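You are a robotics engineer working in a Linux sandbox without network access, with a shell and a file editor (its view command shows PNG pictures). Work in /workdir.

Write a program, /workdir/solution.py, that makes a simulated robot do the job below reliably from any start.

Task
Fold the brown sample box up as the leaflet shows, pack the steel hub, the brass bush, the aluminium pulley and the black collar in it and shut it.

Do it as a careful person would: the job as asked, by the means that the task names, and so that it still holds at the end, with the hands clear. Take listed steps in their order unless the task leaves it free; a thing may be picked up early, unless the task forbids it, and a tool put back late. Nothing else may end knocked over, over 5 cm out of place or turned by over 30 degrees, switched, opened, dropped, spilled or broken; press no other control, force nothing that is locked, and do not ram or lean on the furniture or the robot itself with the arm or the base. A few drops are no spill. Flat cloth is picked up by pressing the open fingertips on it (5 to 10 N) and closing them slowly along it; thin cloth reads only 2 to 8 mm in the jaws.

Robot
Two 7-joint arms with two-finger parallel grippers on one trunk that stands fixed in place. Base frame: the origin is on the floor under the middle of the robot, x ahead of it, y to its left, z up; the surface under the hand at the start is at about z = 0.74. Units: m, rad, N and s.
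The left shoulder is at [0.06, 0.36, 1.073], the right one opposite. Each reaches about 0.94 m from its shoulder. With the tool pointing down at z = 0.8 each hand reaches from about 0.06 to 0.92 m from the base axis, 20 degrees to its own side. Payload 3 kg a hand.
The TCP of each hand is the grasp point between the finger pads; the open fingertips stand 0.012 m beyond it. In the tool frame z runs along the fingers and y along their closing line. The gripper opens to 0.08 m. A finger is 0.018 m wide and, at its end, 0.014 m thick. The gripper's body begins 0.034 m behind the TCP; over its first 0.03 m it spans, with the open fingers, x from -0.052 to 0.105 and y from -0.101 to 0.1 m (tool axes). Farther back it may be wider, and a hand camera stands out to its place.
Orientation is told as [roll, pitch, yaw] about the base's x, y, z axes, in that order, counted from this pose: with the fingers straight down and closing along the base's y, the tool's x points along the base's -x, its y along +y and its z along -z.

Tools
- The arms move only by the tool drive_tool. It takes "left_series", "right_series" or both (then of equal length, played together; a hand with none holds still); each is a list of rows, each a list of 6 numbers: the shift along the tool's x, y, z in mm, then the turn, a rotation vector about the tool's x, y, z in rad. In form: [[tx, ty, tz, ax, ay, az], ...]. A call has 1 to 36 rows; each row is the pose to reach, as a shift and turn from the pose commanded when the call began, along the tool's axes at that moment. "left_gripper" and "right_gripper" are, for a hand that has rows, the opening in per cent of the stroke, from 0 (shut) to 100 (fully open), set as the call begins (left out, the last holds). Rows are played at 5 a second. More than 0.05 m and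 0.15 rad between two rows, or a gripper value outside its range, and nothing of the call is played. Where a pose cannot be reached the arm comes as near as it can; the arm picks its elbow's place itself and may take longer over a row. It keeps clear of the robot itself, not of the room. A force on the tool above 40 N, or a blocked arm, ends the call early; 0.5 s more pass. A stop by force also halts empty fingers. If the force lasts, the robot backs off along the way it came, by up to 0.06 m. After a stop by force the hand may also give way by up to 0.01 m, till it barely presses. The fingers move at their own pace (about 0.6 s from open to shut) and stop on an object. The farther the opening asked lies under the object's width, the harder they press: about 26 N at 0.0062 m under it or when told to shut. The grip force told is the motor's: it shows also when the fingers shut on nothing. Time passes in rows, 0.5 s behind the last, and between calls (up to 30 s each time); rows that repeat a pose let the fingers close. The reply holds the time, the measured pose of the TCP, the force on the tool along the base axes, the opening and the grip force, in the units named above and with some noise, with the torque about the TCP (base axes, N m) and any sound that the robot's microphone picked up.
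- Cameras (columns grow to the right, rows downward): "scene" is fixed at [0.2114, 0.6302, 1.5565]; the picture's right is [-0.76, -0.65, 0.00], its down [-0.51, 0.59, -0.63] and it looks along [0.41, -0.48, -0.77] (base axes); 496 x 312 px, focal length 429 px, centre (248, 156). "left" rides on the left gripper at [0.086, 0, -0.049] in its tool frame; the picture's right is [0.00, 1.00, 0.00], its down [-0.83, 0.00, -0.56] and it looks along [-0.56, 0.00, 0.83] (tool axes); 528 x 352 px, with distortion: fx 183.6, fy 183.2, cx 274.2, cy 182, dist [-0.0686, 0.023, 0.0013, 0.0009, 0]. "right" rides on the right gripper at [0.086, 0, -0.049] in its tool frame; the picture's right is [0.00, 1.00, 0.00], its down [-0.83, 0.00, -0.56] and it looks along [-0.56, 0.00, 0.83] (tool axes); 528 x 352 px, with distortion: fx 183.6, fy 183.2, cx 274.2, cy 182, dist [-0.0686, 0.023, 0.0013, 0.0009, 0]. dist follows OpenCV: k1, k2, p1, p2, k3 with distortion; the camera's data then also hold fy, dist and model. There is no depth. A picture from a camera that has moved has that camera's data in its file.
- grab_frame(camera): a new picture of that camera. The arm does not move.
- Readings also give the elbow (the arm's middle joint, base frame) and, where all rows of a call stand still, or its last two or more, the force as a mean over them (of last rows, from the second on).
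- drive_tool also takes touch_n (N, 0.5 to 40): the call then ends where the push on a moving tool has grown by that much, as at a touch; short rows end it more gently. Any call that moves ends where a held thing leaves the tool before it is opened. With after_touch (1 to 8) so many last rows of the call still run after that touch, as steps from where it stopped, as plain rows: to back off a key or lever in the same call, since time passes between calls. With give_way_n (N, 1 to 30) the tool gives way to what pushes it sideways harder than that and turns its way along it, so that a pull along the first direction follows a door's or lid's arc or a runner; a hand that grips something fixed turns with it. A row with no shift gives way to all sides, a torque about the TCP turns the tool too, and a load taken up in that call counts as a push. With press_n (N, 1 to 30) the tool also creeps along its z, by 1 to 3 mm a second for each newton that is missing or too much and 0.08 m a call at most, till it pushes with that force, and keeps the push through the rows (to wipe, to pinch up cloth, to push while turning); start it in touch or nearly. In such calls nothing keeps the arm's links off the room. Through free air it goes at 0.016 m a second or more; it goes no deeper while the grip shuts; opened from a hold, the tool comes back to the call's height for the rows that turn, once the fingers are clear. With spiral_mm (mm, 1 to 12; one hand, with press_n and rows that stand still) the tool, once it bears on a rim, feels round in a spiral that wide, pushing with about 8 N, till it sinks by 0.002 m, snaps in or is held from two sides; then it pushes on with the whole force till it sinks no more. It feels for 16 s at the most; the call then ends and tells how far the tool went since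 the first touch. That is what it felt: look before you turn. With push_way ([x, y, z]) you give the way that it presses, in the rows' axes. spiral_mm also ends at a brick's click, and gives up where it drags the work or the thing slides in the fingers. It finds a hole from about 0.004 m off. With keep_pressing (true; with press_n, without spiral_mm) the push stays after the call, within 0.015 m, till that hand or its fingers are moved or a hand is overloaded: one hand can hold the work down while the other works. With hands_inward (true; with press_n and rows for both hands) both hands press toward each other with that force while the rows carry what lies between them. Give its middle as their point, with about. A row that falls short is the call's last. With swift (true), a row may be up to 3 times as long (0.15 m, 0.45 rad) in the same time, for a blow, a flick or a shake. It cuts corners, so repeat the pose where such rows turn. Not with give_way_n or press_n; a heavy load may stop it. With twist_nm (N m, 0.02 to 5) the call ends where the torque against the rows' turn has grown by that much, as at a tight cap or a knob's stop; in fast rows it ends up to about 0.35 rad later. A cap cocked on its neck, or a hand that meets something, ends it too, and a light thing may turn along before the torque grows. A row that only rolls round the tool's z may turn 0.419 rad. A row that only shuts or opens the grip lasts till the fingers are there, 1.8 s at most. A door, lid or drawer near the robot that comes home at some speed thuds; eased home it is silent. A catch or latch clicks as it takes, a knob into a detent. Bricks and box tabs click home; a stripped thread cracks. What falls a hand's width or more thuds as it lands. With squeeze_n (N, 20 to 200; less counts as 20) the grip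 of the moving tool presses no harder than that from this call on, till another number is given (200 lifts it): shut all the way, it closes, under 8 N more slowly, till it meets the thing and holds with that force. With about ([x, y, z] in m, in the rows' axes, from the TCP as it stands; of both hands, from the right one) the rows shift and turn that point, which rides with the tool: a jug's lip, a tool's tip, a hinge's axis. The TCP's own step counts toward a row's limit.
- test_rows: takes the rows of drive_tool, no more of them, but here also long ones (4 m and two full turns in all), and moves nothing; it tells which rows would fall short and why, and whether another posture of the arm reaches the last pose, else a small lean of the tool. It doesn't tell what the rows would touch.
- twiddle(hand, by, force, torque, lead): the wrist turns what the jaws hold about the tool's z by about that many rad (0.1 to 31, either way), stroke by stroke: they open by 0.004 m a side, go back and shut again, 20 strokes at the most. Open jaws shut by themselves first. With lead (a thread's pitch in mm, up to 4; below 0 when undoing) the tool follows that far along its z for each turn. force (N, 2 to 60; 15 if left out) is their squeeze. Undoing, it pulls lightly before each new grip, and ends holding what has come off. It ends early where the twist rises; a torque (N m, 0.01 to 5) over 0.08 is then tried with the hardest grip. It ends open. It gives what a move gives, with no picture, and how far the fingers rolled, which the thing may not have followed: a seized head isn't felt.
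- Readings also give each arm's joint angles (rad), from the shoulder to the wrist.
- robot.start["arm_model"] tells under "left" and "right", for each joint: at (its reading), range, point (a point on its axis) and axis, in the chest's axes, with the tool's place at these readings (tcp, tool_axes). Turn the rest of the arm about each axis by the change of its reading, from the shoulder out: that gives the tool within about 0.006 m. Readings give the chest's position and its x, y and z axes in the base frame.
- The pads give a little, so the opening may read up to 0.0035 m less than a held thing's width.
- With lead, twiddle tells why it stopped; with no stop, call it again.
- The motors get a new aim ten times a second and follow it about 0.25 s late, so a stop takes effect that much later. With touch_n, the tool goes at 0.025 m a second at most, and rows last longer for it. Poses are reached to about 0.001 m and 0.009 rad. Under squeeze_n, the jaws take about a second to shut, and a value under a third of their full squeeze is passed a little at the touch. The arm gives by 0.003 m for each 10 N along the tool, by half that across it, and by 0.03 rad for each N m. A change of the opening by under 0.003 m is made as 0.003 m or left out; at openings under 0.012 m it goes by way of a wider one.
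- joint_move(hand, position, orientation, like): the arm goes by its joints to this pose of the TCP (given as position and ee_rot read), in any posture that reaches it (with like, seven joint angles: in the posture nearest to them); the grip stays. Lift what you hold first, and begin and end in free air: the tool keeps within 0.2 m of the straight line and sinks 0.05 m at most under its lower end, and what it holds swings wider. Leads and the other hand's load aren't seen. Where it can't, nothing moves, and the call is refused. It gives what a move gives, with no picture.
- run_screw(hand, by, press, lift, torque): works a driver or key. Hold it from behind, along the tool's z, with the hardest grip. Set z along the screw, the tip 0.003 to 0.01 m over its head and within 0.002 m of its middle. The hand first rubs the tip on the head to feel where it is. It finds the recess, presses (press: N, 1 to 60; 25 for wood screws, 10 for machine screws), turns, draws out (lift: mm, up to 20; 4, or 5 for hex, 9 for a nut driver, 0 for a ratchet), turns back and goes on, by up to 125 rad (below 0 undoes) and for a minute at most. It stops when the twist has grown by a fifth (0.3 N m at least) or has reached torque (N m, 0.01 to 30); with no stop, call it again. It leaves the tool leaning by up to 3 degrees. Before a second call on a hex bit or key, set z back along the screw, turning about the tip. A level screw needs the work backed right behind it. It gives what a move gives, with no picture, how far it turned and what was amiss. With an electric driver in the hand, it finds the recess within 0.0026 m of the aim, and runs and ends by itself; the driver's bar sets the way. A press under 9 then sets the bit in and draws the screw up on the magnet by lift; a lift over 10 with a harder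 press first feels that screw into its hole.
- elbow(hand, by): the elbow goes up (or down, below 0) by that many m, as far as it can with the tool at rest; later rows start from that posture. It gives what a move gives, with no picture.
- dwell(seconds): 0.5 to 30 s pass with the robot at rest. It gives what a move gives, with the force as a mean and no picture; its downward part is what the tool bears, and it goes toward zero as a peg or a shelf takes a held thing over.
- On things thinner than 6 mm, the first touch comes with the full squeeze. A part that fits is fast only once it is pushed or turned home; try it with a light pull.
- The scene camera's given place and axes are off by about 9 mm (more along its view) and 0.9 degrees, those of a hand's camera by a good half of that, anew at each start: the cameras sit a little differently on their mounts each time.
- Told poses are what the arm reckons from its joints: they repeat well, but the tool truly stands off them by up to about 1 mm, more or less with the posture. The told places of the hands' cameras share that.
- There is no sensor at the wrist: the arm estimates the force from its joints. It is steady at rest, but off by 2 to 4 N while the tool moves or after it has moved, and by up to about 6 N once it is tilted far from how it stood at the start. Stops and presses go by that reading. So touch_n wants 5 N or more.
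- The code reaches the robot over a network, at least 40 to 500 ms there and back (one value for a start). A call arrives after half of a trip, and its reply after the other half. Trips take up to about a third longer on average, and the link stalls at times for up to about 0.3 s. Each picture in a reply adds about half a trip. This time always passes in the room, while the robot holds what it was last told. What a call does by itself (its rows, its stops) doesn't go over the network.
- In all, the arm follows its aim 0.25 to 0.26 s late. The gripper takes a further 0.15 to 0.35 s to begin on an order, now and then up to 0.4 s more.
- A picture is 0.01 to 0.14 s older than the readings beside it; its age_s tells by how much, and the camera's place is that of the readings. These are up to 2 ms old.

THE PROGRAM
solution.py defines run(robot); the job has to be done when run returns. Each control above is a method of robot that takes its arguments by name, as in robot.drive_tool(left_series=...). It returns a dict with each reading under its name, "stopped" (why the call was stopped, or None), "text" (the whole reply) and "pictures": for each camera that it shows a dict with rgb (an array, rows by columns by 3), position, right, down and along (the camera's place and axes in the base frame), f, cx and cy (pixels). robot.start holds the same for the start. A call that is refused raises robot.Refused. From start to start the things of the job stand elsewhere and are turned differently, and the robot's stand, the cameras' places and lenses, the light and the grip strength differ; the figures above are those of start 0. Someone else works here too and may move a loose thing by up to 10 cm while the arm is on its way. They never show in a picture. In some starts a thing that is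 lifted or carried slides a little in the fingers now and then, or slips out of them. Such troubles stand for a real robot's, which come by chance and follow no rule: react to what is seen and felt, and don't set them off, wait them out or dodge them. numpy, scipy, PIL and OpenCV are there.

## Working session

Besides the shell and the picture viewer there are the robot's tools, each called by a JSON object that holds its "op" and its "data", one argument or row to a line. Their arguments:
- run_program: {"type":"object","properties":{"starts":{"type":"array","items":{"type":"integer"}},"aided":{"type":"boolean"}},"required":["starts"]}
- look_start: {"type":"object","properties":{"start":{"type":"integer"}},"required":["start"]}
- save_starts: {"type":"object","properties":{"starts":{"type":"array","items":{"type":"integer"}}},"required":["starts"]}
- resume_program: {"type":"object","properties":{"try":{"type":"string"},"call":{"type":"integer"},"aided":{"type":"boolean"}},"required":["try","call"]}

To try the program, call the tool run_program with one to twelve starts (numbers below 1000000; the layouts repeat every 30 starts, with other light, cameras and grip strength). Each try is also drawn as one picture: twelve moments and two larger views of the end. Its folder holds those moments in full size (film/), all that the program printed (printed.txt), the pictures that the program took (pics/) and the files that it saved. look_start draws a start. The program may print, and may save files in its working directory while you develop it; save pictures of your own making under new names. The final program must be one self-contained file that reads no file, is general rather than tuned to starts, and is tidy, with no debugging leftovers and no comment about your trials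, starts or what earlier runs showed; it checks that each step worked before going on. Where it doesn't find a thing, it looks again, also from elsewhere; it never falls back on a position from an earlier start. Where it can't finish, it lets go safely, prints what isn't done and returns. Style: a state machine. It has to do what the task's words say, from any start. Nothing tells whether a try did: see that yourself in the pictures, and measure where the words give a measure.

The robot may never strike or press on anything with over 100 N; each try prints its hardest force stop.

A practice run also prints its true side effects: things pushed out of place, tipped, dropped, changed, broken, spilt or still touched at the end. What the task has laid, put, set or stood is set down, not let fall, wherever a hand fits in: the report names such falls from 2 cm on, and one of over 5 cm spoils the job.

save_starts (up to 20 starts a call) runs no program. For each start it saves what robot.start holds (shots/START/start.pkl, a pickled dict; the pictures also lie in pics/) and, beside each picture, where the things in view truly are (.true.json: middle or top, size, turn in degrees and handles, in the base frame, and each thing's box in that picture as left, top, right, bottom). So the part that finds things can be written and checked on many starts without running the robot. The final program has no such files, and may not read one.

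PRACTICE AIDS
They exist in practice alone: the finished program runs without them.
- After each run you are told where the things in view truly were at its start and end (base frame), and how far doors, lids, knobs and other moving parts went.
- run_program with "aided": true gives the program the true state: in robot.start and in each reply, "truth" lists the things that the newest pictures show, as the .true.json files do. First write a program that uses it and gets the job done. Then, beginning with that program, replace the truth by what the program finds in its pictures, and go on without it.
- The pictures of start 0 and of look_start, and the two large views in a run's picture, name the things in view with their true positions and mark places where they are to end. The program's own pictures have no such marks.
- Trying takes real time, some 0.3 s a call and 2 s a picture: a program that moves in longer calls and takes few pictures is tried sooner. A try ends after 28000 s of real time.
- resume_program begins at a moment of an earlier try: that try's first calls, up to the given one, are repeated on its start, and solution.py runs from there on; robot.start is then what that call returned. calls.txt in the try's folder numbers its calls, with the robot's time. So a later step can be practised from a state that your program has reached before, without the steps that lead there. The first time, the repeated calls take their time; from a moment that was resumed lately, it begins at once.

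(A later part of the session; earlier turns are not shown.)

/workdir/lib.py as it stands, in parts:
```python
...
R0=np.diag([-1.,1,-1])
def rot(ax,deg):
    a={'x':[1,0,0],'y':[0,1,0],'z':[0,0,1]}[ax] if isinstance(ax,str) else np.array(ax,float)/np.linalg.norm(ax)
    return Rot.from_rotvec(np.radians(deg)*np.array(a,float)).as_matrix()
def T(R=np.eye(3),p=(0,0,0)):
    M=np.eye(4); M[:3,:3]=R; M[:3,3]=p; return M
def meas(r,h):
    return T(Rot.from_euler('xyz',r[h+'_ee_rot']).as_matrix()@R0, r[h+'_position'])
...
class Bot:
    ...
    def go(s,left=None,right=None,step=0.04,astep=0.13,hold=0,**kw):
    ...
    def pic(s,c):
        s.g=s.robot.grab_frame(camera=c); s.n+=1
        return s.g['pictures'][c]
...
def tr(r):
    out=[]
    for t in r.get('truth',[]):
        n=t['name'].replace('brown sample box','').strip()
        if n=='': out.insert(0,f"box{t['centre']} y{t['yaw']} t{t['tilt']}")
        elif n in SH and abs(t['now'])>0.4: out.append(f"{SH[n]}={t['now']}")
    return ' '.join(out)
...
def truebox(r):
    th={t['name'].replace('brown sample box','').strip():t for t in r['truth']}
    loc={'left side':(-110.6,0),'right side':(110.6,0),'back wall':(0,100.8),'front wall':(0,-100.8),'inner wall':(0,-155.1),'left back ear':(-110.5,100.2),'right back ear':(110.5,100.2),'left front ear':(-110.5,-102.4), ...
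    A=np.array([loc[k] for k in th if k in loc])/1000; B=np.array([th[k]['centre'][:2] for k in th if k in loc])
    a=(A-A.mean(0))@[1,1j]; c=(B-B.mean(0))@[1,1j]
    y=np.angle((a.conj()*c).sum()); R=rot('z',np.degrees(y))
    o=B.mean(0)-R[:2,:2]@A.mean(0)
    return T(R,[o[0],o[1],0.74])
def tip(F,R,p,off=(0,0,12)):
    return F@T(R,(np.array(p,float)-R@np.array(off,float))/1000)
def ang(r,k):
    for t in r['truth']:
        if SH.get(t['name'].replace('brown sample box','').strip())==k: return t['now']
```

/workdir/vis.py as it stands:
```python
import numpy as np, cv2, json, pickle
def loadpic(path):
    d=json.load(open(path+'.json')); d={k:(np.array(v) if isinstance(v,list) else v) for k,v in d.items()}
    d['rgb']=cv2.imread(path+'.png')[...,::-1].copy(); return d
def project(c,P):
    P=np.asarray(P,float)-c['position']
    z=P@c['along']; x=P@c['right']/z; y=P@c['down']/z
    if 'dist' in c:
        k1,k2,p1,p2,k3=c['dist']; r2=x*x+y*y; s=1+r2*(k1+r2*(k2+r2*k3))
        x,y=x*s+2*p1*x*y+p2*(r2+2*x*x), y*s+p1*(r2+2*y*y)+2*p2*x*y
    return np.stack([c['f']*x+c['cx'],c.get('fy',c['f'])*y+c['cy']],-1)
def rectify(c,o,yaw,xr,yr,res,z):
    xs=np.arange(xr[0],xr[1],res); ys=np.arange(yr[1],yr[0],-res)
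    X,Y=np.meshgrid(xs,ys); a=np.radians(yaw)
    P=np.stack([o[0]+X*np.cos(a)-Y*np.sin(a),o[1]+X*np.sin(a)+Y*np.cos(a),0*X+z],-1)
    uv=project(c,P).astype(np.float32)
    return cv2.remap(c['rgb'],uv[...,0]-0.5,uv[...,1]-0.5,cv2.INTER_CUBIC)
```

```bash
cd /workdir && cat > lay.py <<'EOF'
import json,glob,numpy as np,cv2
from vis import *
def things(s):
    th={}
    for c in ('left','right','scene'):
        for t in json.load(open(f'shots/{s}/pics/000_{c}.true.json'))['things']: th[t['name']]=t
    return th
if __name__=='__main__':
    names=set()
    tiles=[]
    for s in range(30):
        th=things(s); names|=set(th)
        im=np.zeros((300,225,3),np.uint8)
        xs=np.arange(0.15,1.05,0.004); ys=np.arange(0.75,-0.45,-0.004)
        X,Y=np.meshgrid(xs,ys); P=np.stack([X,Y,0*X+0.74],-1)
        best=np.full(X.shape,9.)
        for c in ('right','left'):
            p=loadpic(f'shots/{s}/pics/000_{c}'); uv=project(p,P).astype(np.float32)
            d=P-p['position']; z=d@p['along']; r=np.hypot(d@p['right'],d@p['down'])/z
            ok=(z>0.05)&(r<1.75)&(uv[...,0]>0)&(uv[...,0]<527)&(uv[...,1]>0)&(uv[...,1]<351)
            sc=np.abs(d[...,1]); ok&=sc<best
            im[ok]=cv2.remap(p['rgb'],uv[...,0],uv[...,1],cv2.INTER_LINEAR)[ok]; best[ok]=sc[ok]
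        im=im[...,::-1].copy()
        for x in (0.3,0.5,0.7): cv2.line(im,(int((x-.15)/.004),0),(int((x-.15)/.004),299),(0,255,255),1)
        cv2.line(im,(0,187),(224,187),(0,255,255),1)
        cv2.putText(im,str(s),(2,14),0,0.5,(255,255,255),2); tiles.append(im)
    print(names)
    for k in range(2):
        cv2.imwrite(f'v/lay{k}.png',np.vstack([np.hstack(tiles[k*15+r*5:k*15+r*5+5]) for r in range(3)]))
EOF
python lay.py
```

```text
{'brown sample box inside', 'brown sample box right front ear', 'brass bush', 'brown sample box right back ear', 'aluminium pulley', 'brown sample box wall top', 'brown sample box left side', 'brown sample box lid flap', 'brown sample box left front ear', 'brown sample box', 'brown sample box right side', 'brown sample box right lid wing', 'steel hub', 'black collar', 'brown sample box front wall', 'brown sample box back wall', 'brown sample box left back ear', 'brown sample box lid', 'leaflet', 'brown sample box inner wall', 'brown sample box left lid wing'}
```

View /workdir/v/lay0.png

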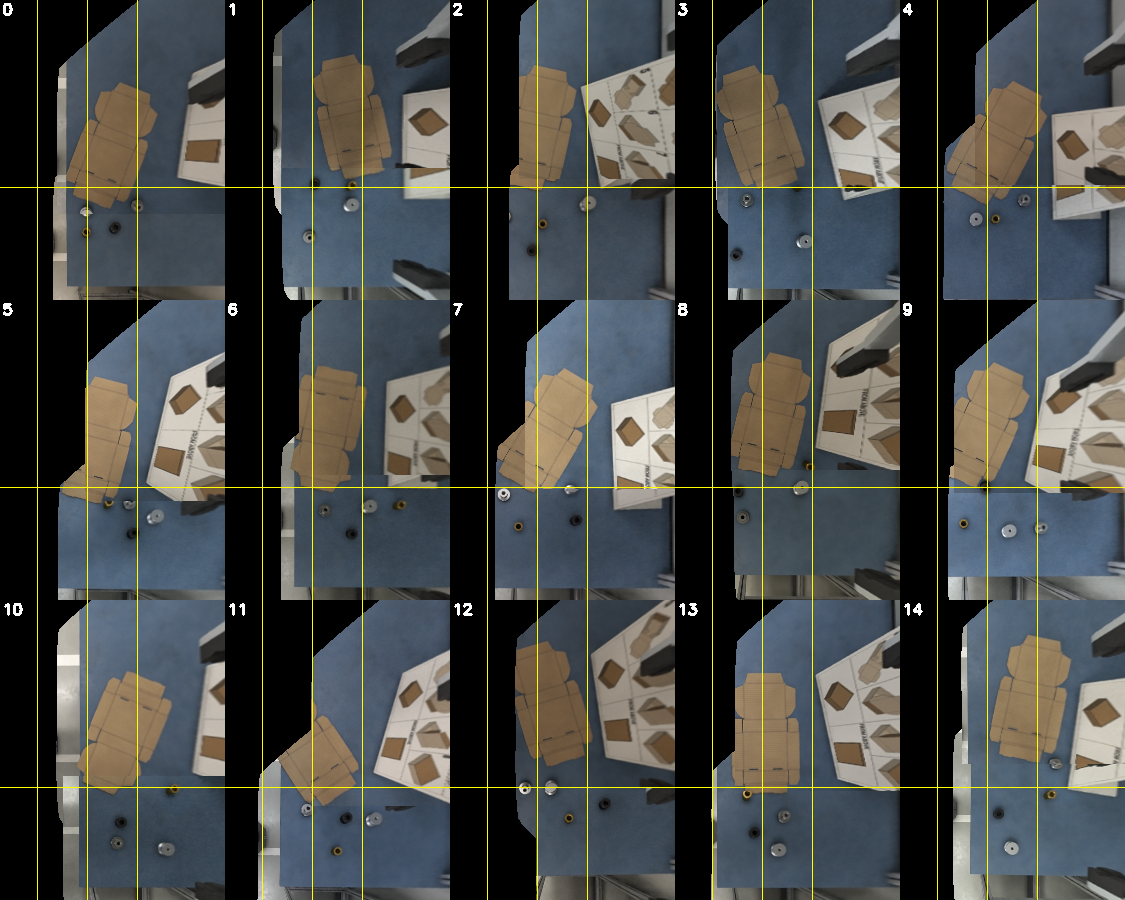

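View /workdir/v/lay1.png

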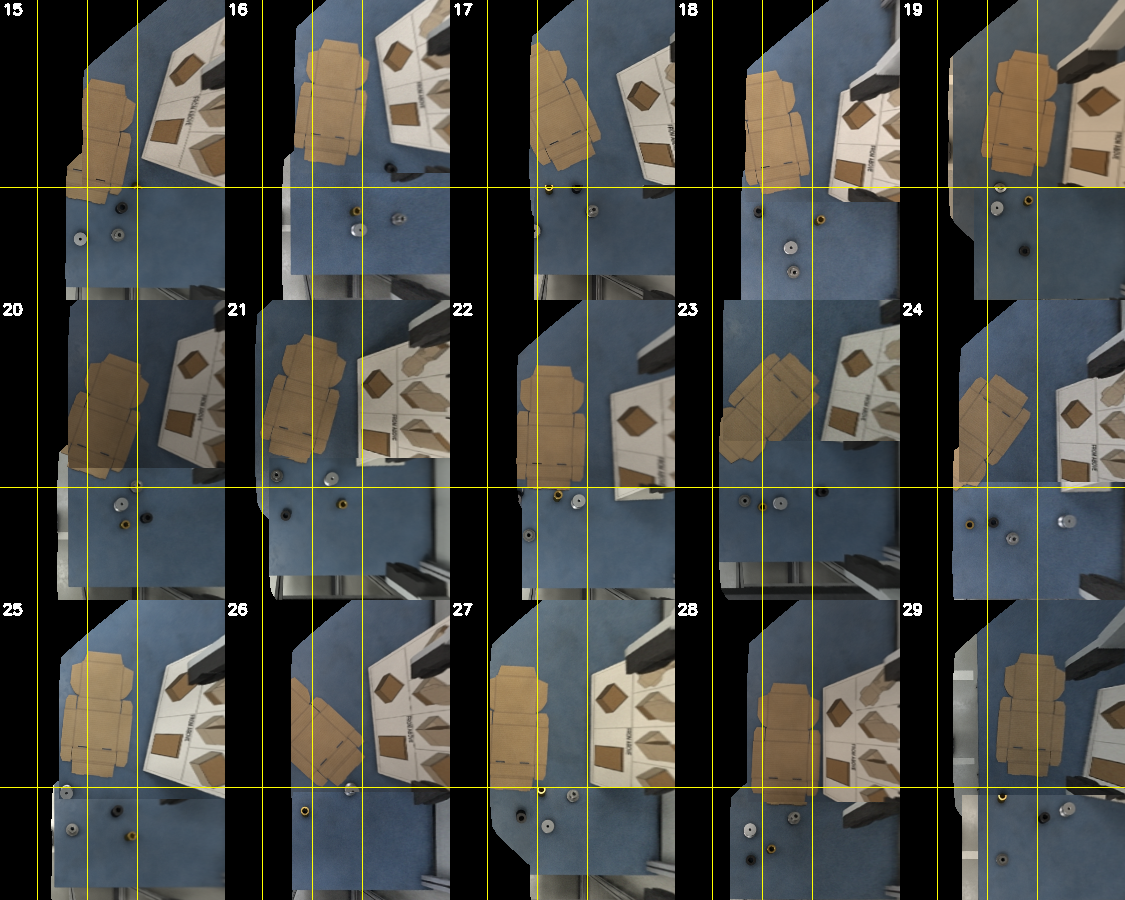

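```bash
cd /workdir && cat >> lib.py <<'EOF'
def ori(az,lx=0,ly=0):
    """camera toward azimuth az (deg, box frame); top of hand leans by (lx,ly) deg toward +x,+y"""
    R=rot('z',az-180)@R0
    a=np.hypot(lx,ly)
    return R if a<1e-9 else rot([-ly,lx,0],a)@R
def lg(b,tag=''):
    r=b.r; s=''
    for h in ('left','right'):
        p=(np.linalg.inv(b.F)@meas(r,h)@[0,0,.012,1])[:3]*1000
        s+=f" {h[0].upper()}({p[0]:.1f},{p[1]:.1f},{p[2]:.1f})F{np.round(r[h+'_contact_force']).astype(int).tolist()}".replace(', ',',')
    print(f"[{b.n}] {tag}{s} | {tr(r)}".replace(', ',','), *[l for l in r['text'].split('\n') if 'sound' in l.lower() or 'heard' in l.lower()])
EOF
cat > solution.py <<'EOF'
import sys; sys.path.insert(0,'/workdir')
from lib import *
def run(robot):
    b=Bot(robot)
    F=b.F=truebox(b.r)
    def P(e,z,lean):
        return dict(left=tip(F,ori(180,lean),[-e,0,z],(-9,0,12)),right=tip(F,ori(180,-lean),[e,0,z],(9,0,12)))
    b.go(**P(150,150,0),left_gripper=70,right_gripper=70)
    b.pic('right')
    for lean,z0,sq in [(0,0,1.5),(8,0,1.5),(8,0,3),(0,0,3),(15,0,2)]:
        b.r=robot.dwell(seconds=0.5)
        F=b.F=F@T(p=[(np.linalg.inv(F)@[*b.r['truth'][0]['centre'],1])[0],0,0]) if b.r['truth'][0]['name']=='brown sample box' else F
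        b.go(**P(138,15,lean)); b.go(**P(138,z0,lean),step=0.004,hold=1); lg(b,f'lean {lean} sq {sq}')
        b.go(**P(135-sq,z0,lean),step=0.002,hold=1); lg(b,' in')
        b.go(**P(135-sq,z0+4,lean),step=0.002); lg(b,' up4')
        b.go(**P(134.3-sq,z0+8,lean),step=0.002); lg(b,' up8')
        b.go(**P(142,15,lean))
EOF
```

```text
(no output)
```

{"op": "run_program", "data": {
  "starts": [13],
  "aided": true
}}

```text
start 13: the program ran to its end; ended at 51 s after 37 calls; force stops 1, the hardest at 40 N; side effects: none; picture: runs/020_start13/film.png
truly, at the start (base frame, m): brown sample box middle [0.508, 0.151, 0.741], turned 0.0 degrees; steel hub middle [0.575, -0.122, 0.75], turned 137.0 degrees; brown sample box inside top [0.508, 0.153, 0.743], turned 0.0 degrees; brass bush middle [0.431, -0.043, 0.75], turned -177.0 degrees; aluminium pulley middle [0.55, -0.251, 0.75], turned -21.0 degrees; black collar middle [0.46, -0.185, 0.748], turned 71.0 degrees; brown sample box back wall middle [0.508, 0.252, 0.741], turned to -0.0 degrees (shut 90.0, open 0.0); brown sample box right back ear middle [0.618, 0.252, 0.741], turned to 0.0 degrees (shut 90.0, open 0.0); brown sample box right side middle [0.619, 0.152, 0.741], turned to 0.0 degrees (shut 90.0, open 0.0); brown sample box lid middle [0.508, 0.348, 0.741], turned to 0.0 degrees (shut 90.0, open 0.0); brown sample box right lid wing middle [0.608, 0.351, 0.741], turned to 0.0 degrees (shut 90.0, open 0.0); brown sample box left back ear middle [0.398, 0.251, 0.741], turned to 0.0 degrees (shut 90.0, open 0.0); brown sample box left side middle [0.398, 0.151, 0.741], turned to 0.0 degrees (shut 90.0, open 0.0); brown sample box left lid wing middle [0.407, 0.35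, 0.741], turned to 0.0 degrees (shut 90.0, open 0.0); brown sample box front wall middle [0.509, 0.051, 0.741], turned to -0.0 degrees (shut 90.0, open 0.0); brown sample box right front ear middle [0.619, 0.049, 0.741], turned to -0.0 degrees (shut 90.0, open 0.0)
truly, at the end (base frame, m): brown sample box middle [0.505, 0.151, 0.742], turned 0.0 degrees; steel hub middle [0.575, -0.122, 0.75], turned 137.0 degrees; brown sample box inside top [0.505, 0.153, 0.743], turned 0.0 degrees; brass bush middle [0.431, -0.043, 0.75], turned -177.0 degrees; aluminium pulley middle [0.55, -0.251, 0.75], turned -21.0 degrees; black collar middle [0.46, -0.185, 0.748], turned 71.0 degrees; brown sample box left side middle [0.395, 0.151, 0.742], turned to 0.4 degrees (shut 90.0, open 0.0); brown sample box right side middle [0.616, 0.151, 0.742], turned to 0.7 degrees (shut 90.0, open 0.0); brown sample box right back ear middle [0.616, 0.252, 0.742], turned to 0.1 degrees (shut 90.0, open 0.0); brown sample box left back ear middle [0.395, 0.251, 0.742], turned to 0.0 degrees (shut 90.0, open 0.0); brown sample box left front ear middle [0.395, 0.049, 0.742], turned to -0.0 degrees (shut 90.0, open 0.0); brown sample box right front ear middle [0.616, 0.049, 0.742], turned to 0.2 degrees (shut 90.0, open 0.0); brown sample box front wall middle [0.505, 0.051, 0.742], turned to 0.1 degrees (shut 90.0, open 0.0); brown sample box back wall middle [0.505, 0.252, 0.742], turned to -0.0 degrees (shut 90.0, open 0.0); brown sample box wall top middle [0.505, 0.023, 0.742], turned to 0.0 degrees (shut 90.0, open 0.0); brown sample box right lid wing middle [0.605, 0.351, 0.742], turned to 0.1 degrees (shut 90.0, open 0.0)
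truly, parts that move: brown sample box back wall turns from 90 (shut) to 0 (open) degrees: -0 at the start, -0.9 to -0 on the way, -0 at the end; brown sample box right back ear turns from 90 (shut) to 0 (open) degrees: 0 at the start, 0 to 0.1 on the way, 0.1 at the end; brown sample box right side turns from 90 (shut) to 0 (open) degrees: 0 at the start, 0 to 1 on the way, 0.7 at the end; brown sample box lid turns from 90 (shut) to 0 (open) degrees: 0 at the start, 0 to 0 on the way, 0 at the end; brown sample box right lid wing turns from 90 (shut) to 0 (open) degrees: 0 at the start, 0 to 0.1 on the way, 0.1 at the end; brown sample box left back ear turns from 90 (shut) to 0 (open) degrees: 0 at the start, 0 to 0.1 on the way, 0 at the end; brown sample box left side turns from 90 (shut) to 0 (open) degrees: 0 at the start, 0 to 1 on the way, 0.4 at the end; brown sample box left lid wing turns from 90 (shut) to 0 (open) degrees: 0 at the start, 0 to 0 on the way, 0 at the end
[4] lean 0 sq 1.5 L(-146.5,0.2,0.0)F[1,-1,2] R(146.9,-0.0,1.2)F[-1,2,4] | box[0.508,0.151,0.741] y0.0 t0
[5]  in L(-143.8,0.2,0.1)F[-5,-1,4] R(143.7,-0.2,1.2)F[4,2,3] | box[0.508,0.152,0.742] y0.0 t0
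[6]  up4 L(-143.7,0.0,2.5)F[-4,-1,0] R(143.7,-0.4,3.9)F[4,2,-1] | box[0.508,0.151,0.744] y0.0 t0 B=-0.6
[7]  up8 L(-143.7,0.3,6.4)F[-4,-3,-2] R(143.8,-0.8,7.8)F[5,2,-1] | box[0.508,0.151,0.748] y0.0 t0 B=-0.9
[10] lean 8 sq 1.5 L(-146.7,-0.0,1.2)F[1,0,2] R(146.8,0.1,2.4)F[-1,1,4] | box[0.507,0.151,0.742] y0.0 t0
[11]  in L(-143.7,0.4,1.2)F[-2,-3,3] R(144.0,-0.4,2.4)F[5,1,2] | box[0.507,0.152,0.742] y0.0 t0
[12]  up4 L(-144.5,-0.4,3.8)F[-4,-3,-1] R(143.4,-1.0,5.0)F[4,2,-1] | box[0.506,0.151,0.744] y0.0 t0 B=-0.5
[13]  up8 L(-144.3,-0.4,7.8)F[-3,-2,-3] R(143.4,-1.0,8.6)F[4,1,0] | box[0.506,0.151,0.748] y0.0 t0 B=-0.9
[16] lean 8 sq 3 L(-147.0,0.1,1.1)F[2,-1,3] R(146.9,-0.0,2.5)F[0,1,4] | box[0.507,0.152,0.742] y0.0 t0
[17]  in L(-143.7,0.4,1.3)F[-8,-1,6] R(143.8,-1.0,2.7)F[8,2,1] | box[0.507,0.151,0.742] y0.0 t0
[18]  up4 L(-144.2,0.4,3.4)F[-6,-2,-2] R(143.6,-1.6,5.6)F[7,2,-1] | box[0.506,0.151,0.744] y0.0 t0 Rs=0.5 B=-0.5
[19]  up8 L(-143.9,-0.3,7.5)F[-7,-2,-2] R(143.3,-1.0,9.9)F[8,2,0] | box[0.506,0.151,0.748] y0.0 t0 Ls=1.0 Rs=1.0 B=-0.9
[22] lean 0 sq 3 L(-147.0,0.4,0.1)F[0,-2,1] R(146.9,0.3,1.1)F[-2,2,4] | box[0.507,0.152,0.742] y0.0 t0 Rs=0.9 Ls=0.9
[23]  in L(-143.6,-0.5,0.3)F[-6,-1,4] R(143.6,-1.0,1.3)F[8,2,2] | box[0.507,0.151,0.742] y0.0 t0 Rs=0.9 Ls=0.6
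[24]  up4 L(-144.0,0.1,2.9)F[-6,-3,-1] R(143.4,-1.3,4.6)F[7,3,0] | box[0.506,0.152,0.744] y0.0 t0 Rs=0.9 Ls=0.6 B=-0.7
[25]  up8 L(-144.2,0.4,6.5)F[-6,-2,0] R(143.1,-1.1,9.4)F[8,3,-1] | box[0.506,0.152,0.749] y0.0 t0 Rs=0.9 Ls=0.6 B=-0.9
STOPPED stopped in row 5 (left hand): the force on the tool passed its limit at 40 N (the readings are from after the stop); the commanded pose is now the measured one
[28] lean 15 sq 2 L(-146.5,0.0,1.6)F[1,-1,1] R(147.3,0.2,3.5)F[-1,1,2] | box[0.506,0.151,0.742] y0.0 t0 Rs=0.8 Ls=0.6
[29]  in L(-144.4,0.3,2.5)F[-5,-1,2] R(143.9,-0.3,3.5)F[6,3,1] | box[0.506,0.151,0.742] y0.0 t0 Rs=0.8
[30]  up4 L(-144.5,-0.2,5.5)F[-4,-3,-1] R(143.6,-0.3,6.9)F[5,2,-1] | box[0.505,0.151,0.745] y0.0 t0 Rs=0.8 B=-0.8
[31]  up8 L(-144.8,0.1,8.7)F[-5,-3,-1] R(143.2,-0.2,10.6)F[6,3,0] | box[0.505,0.151,0.748] y0.0 t0 Rs=0.8 B=-0.9
```

```bash
cd /workdir && cat > solution.py <<'EOF'
import sys; sys.path.insert(0,'/workdir')
from lib import *
def run(robot):
    b=Bot(robot)
    F=b.F=truebox(b.r)
    def P(e,z,lean):
        return dict(left=tip(F,ori(180,lean),[-e,0,z],(-9,0,12)),right=tip(F,ori(0,-lean),[e,0,z],(-9,0,12)))
    def PP(l):
        ps=[P(*a) for a in l]; return {h:[p[h] for p in ps] for h in ('left','right')}
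    b.go(right=tip(F,ori(270),[150,-200,200]),left=P(150,150,0)['left'],left_gripper=70,right_gripper=70)
    b.go(**P(150,150,0))
    b.pic('right')
    b.go(**P(138,15,6)); b.go(**P(138,0.7,6),step=0.004)
    b.go(**PP([(132,0.7,6),(132,12,6)]),step=0.002); lg(b,'up')
    for e in (131,130,129,128,127):
        b.go(**P(e,12,6)); lg(b,f'e {e}')
        if ang(b.r,'Ls')>8: break
    def arc(t,sq): return (86.5+48.5*np.cos(np.radians(t))+1.5*np.sin(np.radians(t))-sq, 48.5*np.sin(np.radians(t))-0,6*(1-t/60))
    b.go(**PP([arc(20,3),arc(30,2.5)]),step=0.004); lg(b,'30')
    b.go(**PP([arc(40,2),arc(50,1.5)]),step=0.004); lg(b,'50')
    b.go(**PP([(110,37,0),(88,37,-5)]),step=0.006); lg(b,'90')
    def over(t):
        a=np.radians(t); return (86.5+38*np.cos(a)+1.5*np.sin(a),1.5+38*np.sin(a)-1.5*np.cos(a),-5-min(15,(t-90)/2))
    b.go(**P(122,37,-5),step=0.006,hold=3); lg(b,'rest')
    b.go(**PP([over(t) for t in (90,105,120)]),step=0.006); lg(b,'120')
    b.go(**PP([over(105),over(90),(110,37,-5)]),step=0.006,hold=3); lg(b,'rest')
    b.go(**PP([over(t) for t in (90,105,120)]),step=0.006); b.r=robot.dwell(seconds=15); lg(b,'120 dwell')
    b.go(**PP([over(105),over(90),(110,37,-5)]),step=0.006,hold=3); lg(b,'rest')
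    b.go(**PP([over(t) for t in (90,105,120,130,140)]),step=0.006); lg(b,'140')
    b.go(**PP([over(120),over(105),over(90),(110,37,-5)]),step=0.006,hold=3); lg(b,'rest')
    b.r=robot.dwell(seconds=30); lg(b,'rest 30')
EOF
```

```text
(no output)
```

{"op": "run_program", "data": {
  "starts": [13],
  "aided": true
}}

```text
start 13: the program ran to its end; ended at 88 s after 23 calls; force stops 0; side effects: none; picture: runs/021_start13/film.png
truly, at the start (base frame, m): brown sample box middle [0.508, 0.151, 0.741], turned 0.0 degrees; steel hub middle [0.575, -0.122, 0.75], turned 137.0 degrees; brown sample box inside top [0.508, 0.153, 0.743], turned 0.0 degrees; brass bush middle [0.431, -0.043, 0.75], turned -177.0 degrees; aluminium pulley middle [0.55, -0.251, 0.75], turned -21.0 degrees; black collar middle [0.46, -0.185, 0.748], turned 71.0 degrees; brown sample box back wall middle [0.508, 0.252, 0.741], turned to -0.0 degrees (shut 90.0, open 0.0); brown sample box right back ear middle [0.618, 0.252, 0.741], turned to 0.0 degrees (shut 90.0, open 0.0); brown sample box right side middle [0.619, 0.152, 0.741], turned to 0.0 degrees (shut 90.0, open 0.0); brown sample box lid middle [0.508, 0.348, 0.741], turned to 0.0 degrees (shut 90.0, open 0.0); brown sample box right lid wing middle [0.608, 0.351, 0.741], turned to 0.0 degrees (shut 90.0, open 0.0); brown sample box left back ear middle [0.398, 0.251, 0.741], turned to 0.0 degrees (shut 90.0, open 0.0); brown sample box left side middle [0.398, 0.151, 0.741], turned to 0.0 degrees (shut 90.0, open 0.0); brown sample box left lid wing middle [0.407, 0.35, 0.741], turned to 0.0 degrees (shut 90.0, open 0.0); brown sample box front wall middle [0.509, 0.051, 0.741], turned to -0.0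 degrees (shut 90.0, open 0.0); brown sample box right front ear middle [0.619, 0.049, 0.741], turned to -0.0 degrees (shut 90.0, open 0.0)
truly, at the end (base frame, m): brown sample box middle [0.511, 0.151, 0.742], turned 0.0 degrees; steel hub middle [0.575, -0.122, 0.75], turned 137.0 degrees; brown sample box inside top [0.511, 0.152, 0.743], turned 0.0 degrees; brass bush middle [0.431, -0.043, 0.75], turned -177.0 degrees; aluminium pulley middle [0.55, -0.251, 0.75], turned -21.0 degrees; black collar middle [0.46, -0.185, 0.748], turned 71.0 degrees; brown sample box right side middle [0.622, 0.15, 0.742], turned to 0.9 degrees (shut 90.0, open 0.0); brown sample box left side middle [0.4, 0.151, 0.742], turned to 0.5 degrees (shut 90.0, open 0.0); brown sample box right back ear middle [0.622, 0.251, 0.742], turned to 0.1 degrees (shut 90.0, open 0.0); brown sample box left back ear middle [0.401, 0.251, 0.742], turned to 0.0 degrees (shut 90.0, open 0.0); brown sample box left front ear middle [0.4, 0.049, 0.742], turned to 0.6 degrees (shut 90.0, open 0.0); brown sample box right front ear middle [0.621, 0.048, 0.742], turned to -0.0 degrees (shut 90.0, open 0.0); brown sample box back wall middle [0.511, 0.251, 0.742], turned to -0.1 degrees (shut 90.0, open 0.0); brown sample box front wall middle [0.511, 0.05, 0.742], turned to 0.1 degrees (shut 90.0, open 0.0); brown sample box wall top middle [0.511, 0.023, 0.742], turned to 0.2 degrees (shut 90.0, open 0.0); brown sample box inner wall middle [0.511, -0.004, 0.742], turned to 0.2 degrees (shut 90.0, open 0.0)
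truly, parts that move: brown sample box back wall turns from 90 (shut) to 0 (open) degrees: -0 at the start, -0.9 to -0 on the way, -0.1 at the end; brown sample box right back ear turns from 90 (shut) to 0 (open) degrees: 0 at the start, 0 to 0.1 on the way, 0.1 at the end; brown sample box right side turns from 90 (shut) to 0 (open) degrees: 0 at the start, 0 to 6.2 on the way, 0.9 at the end; brown sample box lid turns from 90 (shut) to 0 (open) degrees: 0 at the start, 0 to 0 on the way, 0 at the end; brown sample box right lid wing turns from 90 (shut) to 0 (open) degrees: 0 at the start, 0 to 0.4 on the way, 0.4 at the end; brown sample box left back ear turns from 90 (shut) to 0 (open) degrees: 0 at the start, 0 to 0 on the way, 0 at the end; brown sample box left side turns from 90 (shut) to 0 (open) degrees: 0 at the start, 0 to 8.2 on the way, 0.5 at the end; brown sample box left lid wing turns from 90 (shut) to 0 (open) degrees: 0 at the start, 0 to 0 on the way, 0 at the end
[6] up L(-143.6,0.2,11.5)F[-4,-3,-2] R(143.8,-1.2,13.6)F[5,2,-2] | box[0.508,0.151,0.752] y0.0 t0 Rs=0.5 B=-0.9
[7] e 131 L(-143.4,-0.1,11.3)F[-7,-4,-2] R(143.9,-1.5,14.2)F[8,2,-1] | box[0.508,0.151,0.752] y0.0 t0 Ls=1.0 Rs=0.9 B=-0.9
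[8] e 130 L(-143.1,-0.1,11.0)F[-10,-3,-1] R(144.0,-1.6,14.5)F[10,3,-1] | box[0.508,0.151,0.751] y0.0 t1 Ls=1.8 Rs=1.4 B=-0.9
[9] e 129 L(-142.9,-0.1,11.1)F[-12,-2,-1] R(144.1,-2.2,15.9)F[12,3,-1] | box[0.509,0.151,0.751] y0.0 t1 Ls=2.9 Rs=2.4 B=-0.9
[10] e 128 L(-143.2,0.3,10.9)F[-14,-3,-1] R(143.6,-2.7,15.8)F[14,3,0] | box[0.508,0.151,0.75] y0.0 t1 Ls=4.5 Rs=3.7 B=-0.9
[11] e 127 L(-142.8,0.3,10.5)F[-14,-3,0] R(143.7,-2.5,15.8)F[15,3,0] | box[0.509,0.151,0.748] y0.0 t1 Ls=6.5 Rs=5.4 B=-0.9
[12] 30 L(-142.9,0.3,22.1)F[-16,-3,-2] R(143.5,-2.6,28.3)F[17,4,-1] | box[0.508,0.151,0.759] y0.0 t2 Rs=6.2 Ls=8.2 B=-0.9
[13] 50 L(-126.4,-0.3,37.2)F[1,-2,-2] R(126.3,0.1,38.0)F[0,2,1] | box[0.511,0.151,0.742] y0.0 t0 Rs=0.9 Ls=0.5 Lf=0.6
[14] 90 L(-96.7,-0.4,36.2)F[0,0,0] R(97.0,0.2,36.1)F[1,1,2] | box[0.511,0.151,0.742] y0.0 t0 Ls=0.5 Rs=0.9 Lf=0.6
[15] rest L(-130.5,0.2,36.4)F[3,0,1] R(130.9,-0.4,36.7)F[-2,3,0] | box[0.511,0.151,0.742] y0.0 t0 Rs=0.9 Ls=0.5 Lf=0.6
[16] 120 L(-77.1,0.5,31.9)F[0,0,0] R(77.1,0.1,31.7)F[-1,2,0] | box[0.511,0.151,0.742] y0.0 t0 Ls=0.5 Rs=0.9 Lf=0.6
[17] rest L(-118.9,0.3,35.3)F[3,-2,-1] R(118.8,-0.2,36.4)F[-1,2,1] | box[0.511,0.151,0.742] y0.0 t0 Rs=0.9 Ls=0.5 Lf=0.6
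[18] 120 dwell L(-77.0,0.1,31.6)F[-1,0,1] R(77.4,0.1,32.2)F[0,2,1] | box[0.511,0.151,0.742] y0.0 t0 Ls=0.5 Rs=0.9 Lf=0.6
[19] rest L(-118.7,-0.2,35.9)F[2,-1,1] R(118.8,-0.1,36.3)F[-1,2,1] | box[0.511,0.151,0.742] y0.0 t0 Rs=0.9 Ls=0.5 Lf=0.6
[20] 140 L(-67.2,0.0,23.9)F[0,0,1] R(67.1,0.0,24.1)F[0,1,2] | box[0.511,0.151,0.742] y0.0 t0 Ls=0.5 Rs=0.9 Lf=0.6
[21] rest L(-118.7,-0.2,36.2)F[2,-1,0] R(118.9,-0.4,36.4)F[-3,2,2] | box[0.511,0.151,0.742] y0.0 t0 Rs=0.9 Ls=0.5 Lf=0.6
[21] rest 30 L(-118.7,-0.2,36.1)F[2,-1,0] R(118.9,-0.3,36.4)F[-3,2,2] | box[0.511,0.151,0.742] y0.0 t0 Rs=0.9 Ls=0.5 Lf=0.6
```

```bash
cd /workdir && python - <<'EOF'
s=open('solution.py').read()
a=s.index("    b.go(**P(138,15,6))"); e=s.index("    b.go(**PP([(110,37,0)")
s=s[:a]+'''    b.go(**P(138,15,2)); b.go(**P(138,0.0,2),step=0.004)
    def arc(t,sq): return (86.5+48.5*np.cos(np.radians(t))+1.5*np.sin(np.radians(t))-sq, 48.5*np.sin(np.radians(t))+1.5*(1-np.cos(np.radians(t)))-0.3,2)
    b.go(**PP([(134,0,2),(131,0,2),(129,6,2),(126,10,2),(123,13,2),arc(20,11),arc(25,9.5)])); lg(b,'25')
    if ang(b.r,'Ls')<15: return
    b.go(**PP([arc(30,8),arc(35,7)])); lg(b,'35')
    b.go(**PP([arc(40,6),arc(50,5)]),step=0.004); lg(b,'50')
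'''+s[e:]
open('solution.py','w').write(s)
EOF
```

```text
(no output)
```

{"op": "run_program", "data": {
  "starts": [13],
  "aided": true
}}

```text
start 13: the program ran to its end; ended at 12 s after 6 calls; force stops 1, the hardest at 40 N; side effects: none; picture: runs/022_start13/film.png
truly, at the start (base frame, m): brown sample box middle [0.508, 0.151, 0.741], turned 0.0 degrees; steel hub middle [0.575, -0.122, 0.75], turned 137.0 degrees; brown sample box inside top [0.508, 0.153, 0.743], turned 0.0 degrees; brass bush middle [0.431, -0.043, 0.75], turned -177.0 degrees; aluminium pulley middle [0.55, -0.251, 0.75], turned -21.0 degrees; black collar middle [0.46, -0.185, 0.748], turned 71.0 degrees; brown sample box back wall middle [0.508, 0.252, 0.741], turned to -0.0 degrees (shut 90.0, open 0.0); brown sample box right back ear middle [0.618, 0.252, 0.741], turned to 0.0 degrees (shut 90.0, open 0.0); brown sample box right side middle [0.619, 0.152, 0.741], turned to 0.0 degrees (shut 90.0, open 0.0); brown sample box lid middle [0.508, 0.348, 0.741], turned to 0.0 degrees (shut 90.0, open 0.0); brown sample box right lid wing middle [0.608, 0.351, 0.741], turned to 0.0 degrees (shut 90.0, open 0.0); brown sample box left back ear middle [0.398, 0.251, 0.741], turned to 0.0 degrees (shut 90.0, open 0.0); brown sample box left side middle [0.398, 0.151, 0.741], turned to 0.0 degrees (shut 90.0, open 0.0); brown sample box left lid wing middle [0.407, 0.35, 0.741], turned to 0.0 degrees (shut 90.0, open 0.0); brown sample box front wall middle [0.509, 0.051, 0.741], turned to -0.0 degrees (shut 90.0, open 0.0); brown sample box right front ear middle [0.619, 0.049, 0.741], turned to -0.0 degrees (shut 90.0, open 0.0)
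truly, at the end (base frame, m): brown sample box middle [0.511, 0.15, 0.742], turned 0.0 degrees; steel hub middle [0.575, -0.122, 0.75], turned 137.0 degrees; brown sample box inside top [0.511, 0.152, 0.743], turned 0.0 degrees; brass bush middle [0.431, -0.043, 0.75], turned -177.0 degrees; aluminium pulley middle [0.55, -0.251, 0.75], turned -21.0 degrees; black collar middle [0.46, -0.185, 0.748], turned 71.0 degrees; brown sample box right side middle [0.622, 0.149, 0.742], turned to 0.2 degrees (shut 90.0, open 0.0); brown sample box left side middle [0.401, 0.151, 0.742], turned to -0.2 degrees (shut 90.0, open 0.0); brown sample box right back ear middle [0.622, 0.25, 0.742], turned to 0.2 degrees (shut 90.0, open 0.0); brown sample box left back ear middle [0.401, 0.251, 0.742], turned to 0.4 degrees (shut 90.0, open 0.0); brown sample box left front ear middle [0.4, 0.048, 0.742], turned to -0.0 degrees (shut 90.0, open 0.0); brown sample box right front ear middle [0.621, 0.047, 0.742], turned to -0.2 degrees (shut 90.0, open 0.0); brown sample box back wall middle [0.512, 0.251, 0.742], turned to -0.0 degrees (shut 90.0, open 0.0); brown sample box front wall middle [0.511, 0.049, 0.742], turned to -0.1 degrees (shut 90.0, open 0.0); brown sample box wall top middle [0.511, 0.022, 0.742], turned to 0.0 degrees (shut 90.0, open 0.0); brown sample box right lid wing middle [0.613, 0.349, 0.742], turned to 0.0 degrees (shut 90.0, open 0.0)
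truly, parts that move: brown sample box back wall turns from 90 (shut) to 0 (open) degrees: -0 at the start, -0 to -0 on the way, -0 at the end; brown sample box right back ear turns from 90 (shut) to 0 (open) degrees: 0 at the start, 0 to 0.2 on the way, 0.2 at the end; brown sample box right side turns from 90 (shut) to 0 (open) degrees: 0 at the start, 0 to 0.2 on the way, 0.2 at the end; brown sample box lid turns from 90 (shut) to 0 (open) degrees: 0 at the start, 0 to 0 on the way, 0 at the end; brown sample box right lid wing turns from 90 (shut) to 0 (open) degrees: 0 at the start, 0 to 0 on the way, 0 at the end; brown sample box left back ear turns from 90 (shut) to 0 (open) degrees: 0 at the start, 0 to 0.4 on the way, 0.4 at the end; brown sample box left side turns from 90 (shut) to 0 (open) degrees: 0 at the start, -0.2 to 0 on the way, -0.2 at the end; brown sample box left lid wing turns from 90 (shut) to 0 (open) degrees: 0 at the start, 0 to 0 on the way, 0 at the end
STOPPED stopped in row 4 (left hand): the force on the tool passed its limit at 40 N (the readings are from after the stop); the commanded pose is now the measured one
[6] 25 L(-130.4,-0.1,20.8)F[2,0,-1] R(130.7,0.2,20.7)F[-1,2,0] | box[0.511,0.15,0.742] y0.0 t0
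```

```bash
cd /workdir && cat runs/022_start13/calls.txt; cat runs/020_start13/calls.txt | sed -n 24,30p; cat runs/022_start13/printed.txt | cut -c1-200; ls runs/022_start13/film
```

```text
1 3.2 s drive_tool
2 6.5 s drive_tool
3 6.7 s grab_frame
4 8.2 s drive_tool
5 9.9 s drive_tool
6 12.0 s drive_tool
24 32.2 s dwell
25 33.2 s drive_tool
26 34.9 s drive_tool
27 36.4 s drive_tool
28 37.5 s drive_tool
29 38.8 s drive_tool
30 39.8 s drive_tool
STOPPED stopped in row 4 (left hand): the force on the tool passed its limit at 40 N (the readings are from after the stop); the commanded pose is now the measured one
[6] 25 L(-130.4,-0.1,20.8)F[2,0,-1] R(130.7,0.2,20.7)F[-1,2,0] | box[0.511,0.15,0.742] y0.0 t0
00_0s.png
01_0s.png
02_6s.png
03_6s.png
04_6s.png
05_6s.png
06_12s.png
07_12s.png
08_12s.png
09_12s.png
10_12s.png
11_12s.png
```

View /workdir/runs/022_start13/film.png

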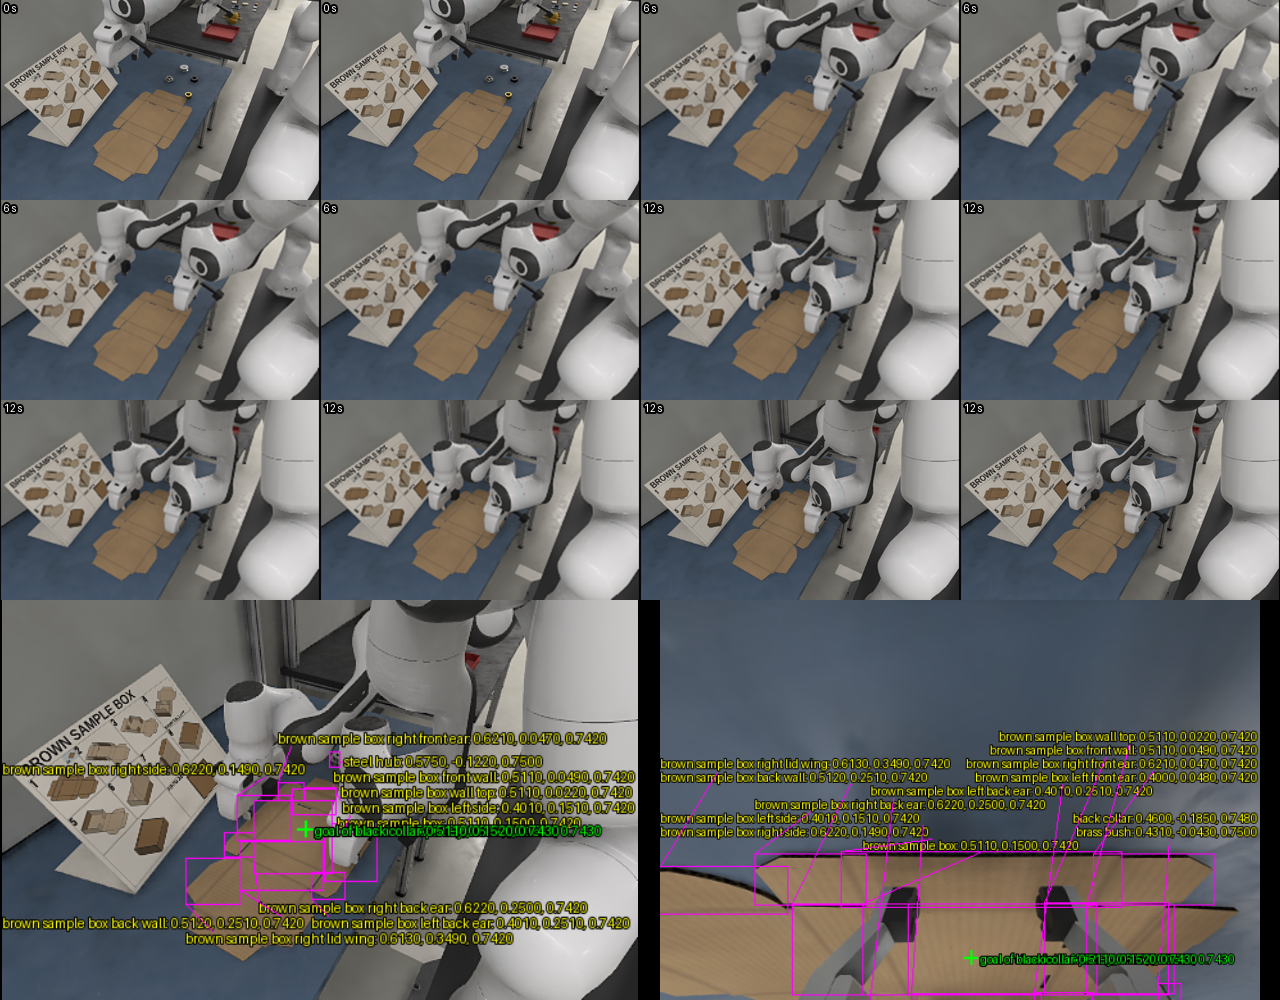

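```bash
cd /workdir && python - <<'EOF'
s=open('solution.py').read()
s=s.replace("b.go(**P(138,15,2)); b.go(**P(138,0.0,2),step=0.004)","b.go(**PP([(138,20,2),(138,8,2),(138,4,2),(138,3,2)])); b.go(**P(138,0.0,2),step=0.0006); lg(b,'down')")
open('solution.py','w').write(s)
EOF
```

```text
(no output)
```

{"op": "resume_program", "data": {
  "try": "022_start13",
  "call": 0,
  "aided": true
}}

```text
refused: call: 1 to 6 in that try
```

{"op": "run_program", "data": {
  "starts": [13],
  "aided": true
}}

```text
start 13: the program ran to its end; ended at 13 s after 6 calls; force stops 0; side effects: none; picture: runs/023_start13/film.png
truly, at the start (base frame, m): brown sample box middle [0.508, 0.151, 0.741], turned 0.0 degrees; steel hub middle [0.575, -0.122, 0.75], turned 137.0 degrees; brown sample box inside top [0.508, 0.153, 0.743], turned 0.0 degrees; brass bush middle [0.431, -0.043, 0.75], turned -177.0 degrees; aluminium pulley middle [0.55, -0.251, 0.75], turned -21.0 degrees; black collar middle [0.46, -0.185, 0.748], turned 71.0 degrees; brown sample box back wall middle [0.508, 0.252, 0.741], turned to -0.0 degrees (shut 90.0, open 0.0); brown sample box right back ear middle [0.618, 0.252, 0.741], turned to 0.0 degrees (shut 90.0, open 0.0); brown sample box right side middle [0.619, 0.152, 0.741], turned to 0.0 degrees (shut 90.0, open 0.0); brown sample box lid middle [0.508, 0.348, 0.741], turned to 0.0 degrees (shut 90.0, open 0.0); brown sample box right lid wing middle [0.608, 0.351, 0.741], turned to 0.0 degrees (shut 90.0, open 0.0); brown sample box left back ear middle [0.398, 0.251, 0.741], turned to 0.0 degrees (shut 90.0, open 0.0); brown sample box left side middle [0.398, 0.151, 0.741], turned to 0.0 degrees (shut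 90.0, open 0.0); brown sample box left lid wing middle [0.407, 0.35, 0.741], turned to 0.0 degrees (shut 90.0, open 0.0); brown sample box front wall middle [0.509, 0.051, 0.741], turned to -0.0 degrees (shut 90.0, open 0.0); brown sample box right front ear middle [0.619, 0.049, 0.741], turned to -0.0 degrees (shut 90.0, open 0.0)
truly, at the end (base frame, m): brown sample box middle [0.508, 0.15, 0.742], turned -1.0 degrees; steel hub middle [0.575, -0.122, 0.75], turned 137.0 degrees; brown sample box inside top [0.509, 0.152, 0.743], turned -1.0 degrees; brass bush middle [0.431, -0.043, 0.75], turned -177.0 degrees; aluminium pulley middle [0.55, -0.251, 0.75], turned -21.0 degrees; black collar middle [0.46, -0.185, 0.748], turned 71.0 degrees; brown sample box right side middle [0.619, 0.149, 0.742], turned to 0.1 degrees (shut 90.0, open 0.0); brown sample box left side middle [0.398, 0.152, 0.742], turned to -0.5 degrees (shut 90.0, open 0.0); brown sample box right back ear middle [0.62, 0.249, 0.742], turned to -0.1 degrees (shut 90.0, open 0.0); brown sample box left front ear middle [0.397, 0.049, 0.742], turned to 0.5 degrees (shut 90.0, open 0.0); brown sample box left back ear middle [0.399, 0.252, 0.742], turned to -0.0 degrees (shut 90.0, open 0.0); brown sample box right front ear middle [0.618, 0.047, 0.742], turned to 0.7 degrees (shut 90.0, open 0.0); brown sample box back wall middle [0.51, 0.251, 0.742], turned to -0.1 degrees (shut 90.0, open 0.0); brown sample box front wall middle [0.507, 0.049, 0.742], turned to 0.5 degrees (shut 90.0, open 0.0); brown sample box wall top middle [0.507, 0.022, 0.742], turned to -0.0 degrees (shut 90.0, open 0.0); brown sample box right lid wing middle [0.611, 0.348, 0.742], turned to -0.0 degrees (shut 90.0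, open 0.0)
truly, parts that move: brown sample box back wall turns from 90 (shut) to 0 (open) degrees: -0 at the start, -0.1 to -0 on the way, -0.1 at the end; brown sample box right back ear turns from 90 (shut) to 0 (open) degrees: 0 at the start, -0.1 to 0 on the way, -0.1 at the end; brown sample box right side turns from 90 (shut) to 0 (open) degrees: 0 at the start, 0 to 0.1 on the way, 0.1 at the end; brown sample box lid turns from 90 (shut) to 0 (open) degrees: 0 at the start, 0 to 0 on the way, 0 at the end; brown sample box right lid wing turns from 90 (shut) to 0 (open) degrees: 0 at the start, 0 to 0 on the way, -0 at the end; brown sample box left back ear turns from 90 (shut) to 0 (open) degrees: 0 at the start, 0 to 0 on the way, -0 at the end; brown sample box left side turns from 90 (shut) to 0 (open) degrees: 0 at the start, -0.5 to 0 on the way, -0.5 at the end; brown sample box left lid wing turns from 90 (shut) to 0 (open) degrees: 0 at the start, 0 to 0 on the way, 0 at the end
[5] down L(-146.9,0.1,0.6)F[1,-2,2] R(147.2,0.7,1.4)F[-2,1,4] | box[0.508,0.151,0.741] y0.0 t0
[6] 25 L(-130.2,0.4,19.8)F[1,-3,-1] R(130.2,0.0,20.2)F[0,1,0] | box[0.508,0.15,0.742] y-1.0 t0 Ls=-0.5 Lf=0.5 Rf=0.7 F=0.5
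```

```bash
cd /workdir && cat >> lib.py <<'EOF'
def sn(d): return np.sin(np.radians(d))
def cs(d): return np.cos(np.radians(d))
EOF
cat > solution.py <<'EOF'
import sys; sys.path.insert(0,'/workdir')
from lib import *
def run(robot):
    b=Bot(robot)
    F=b.F=truebox(b.r)
    def W(e,z,lean): return tip(F,ori(180,lean),[-e,0,z],(-9,0,12))
    def Hd(z): return tip(F,ori(0,8),[40,0,z])
    b.go(right=tip(F,ori(270),[150,-200,200]),left=W(150,150,0),left_gripper=70,right_gripper=70)
    b.go(right=Hd(150))
    b.pic('right')
    b.go(left=[W(138,20,4),W(138,8,4),W(138,4,4),W(138,3,4)],right=[Hd(25),Hd(12),Hd(7),Hd(6)])
    b.go(left=W(138,0,4),right=Hd(2),step=0.0007); b.go(right=Hd(-4),step=0.002); lg(b,'down')
    b.go(left=W(131,0,4),step=0.001); lg(b,'in')
    def arc(t,sq): return W(86.5+48.5*cs(t)+1.5*sn(t)-sq, 48.5*sn(t)+1.5*(1-cs(t))-0.3,4-t/10)
    for t in (8,16,25,35,50):
        b.go(left=[arc(t-4,4.5),arc(t,4.5)]); lg(b,f'arc {t}')
    if ang(b.r,'Ls')<15: return
    b.go(left=[W(105,37,-3),W(86,37,-5)],step=0.006); lg(b,'90')
    def over(t): return W(86.5+38*cs(t)+1.5*sn(t)-2,1.5+38*sn(t)-1.5*cs(t)-max(0,t-90)/30,-5-min(15,(t-90)/2))
    b.go(left=W(122,37,-5),step=0.006,hold=3); lg(b,'rest')
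    b.go(left=[over(t) for t in (90,105,120)],step=0.006); lg(b,'120')
    b.go(left=[over(105),over(90),W(110,37,-5)],step=0.006,hold=3); lg(b,'rest')
    b.go(left=[over(t) for t in (90,105,120)],step=0.006); b.r=robot.dwell(seconds=15); lg(b,'120 dwell')
    b.go(left=[over(105),over(90),W(110,37,-5)],step=0.006,hold=3); lg(b,'rest')
    b.go(left=[over(t) for t in (90,105,120,130,140)],step=0.006); lg(b,'140')
    b.go(left=[over(120),over(105),over(90),W(110,37,-5)],step=0.006,hold=3); lg(b,'rest')
    b.r=robot.dwell(seconds=30); lg(b,'rest 30')
EOF
```

```text
(no output)
```

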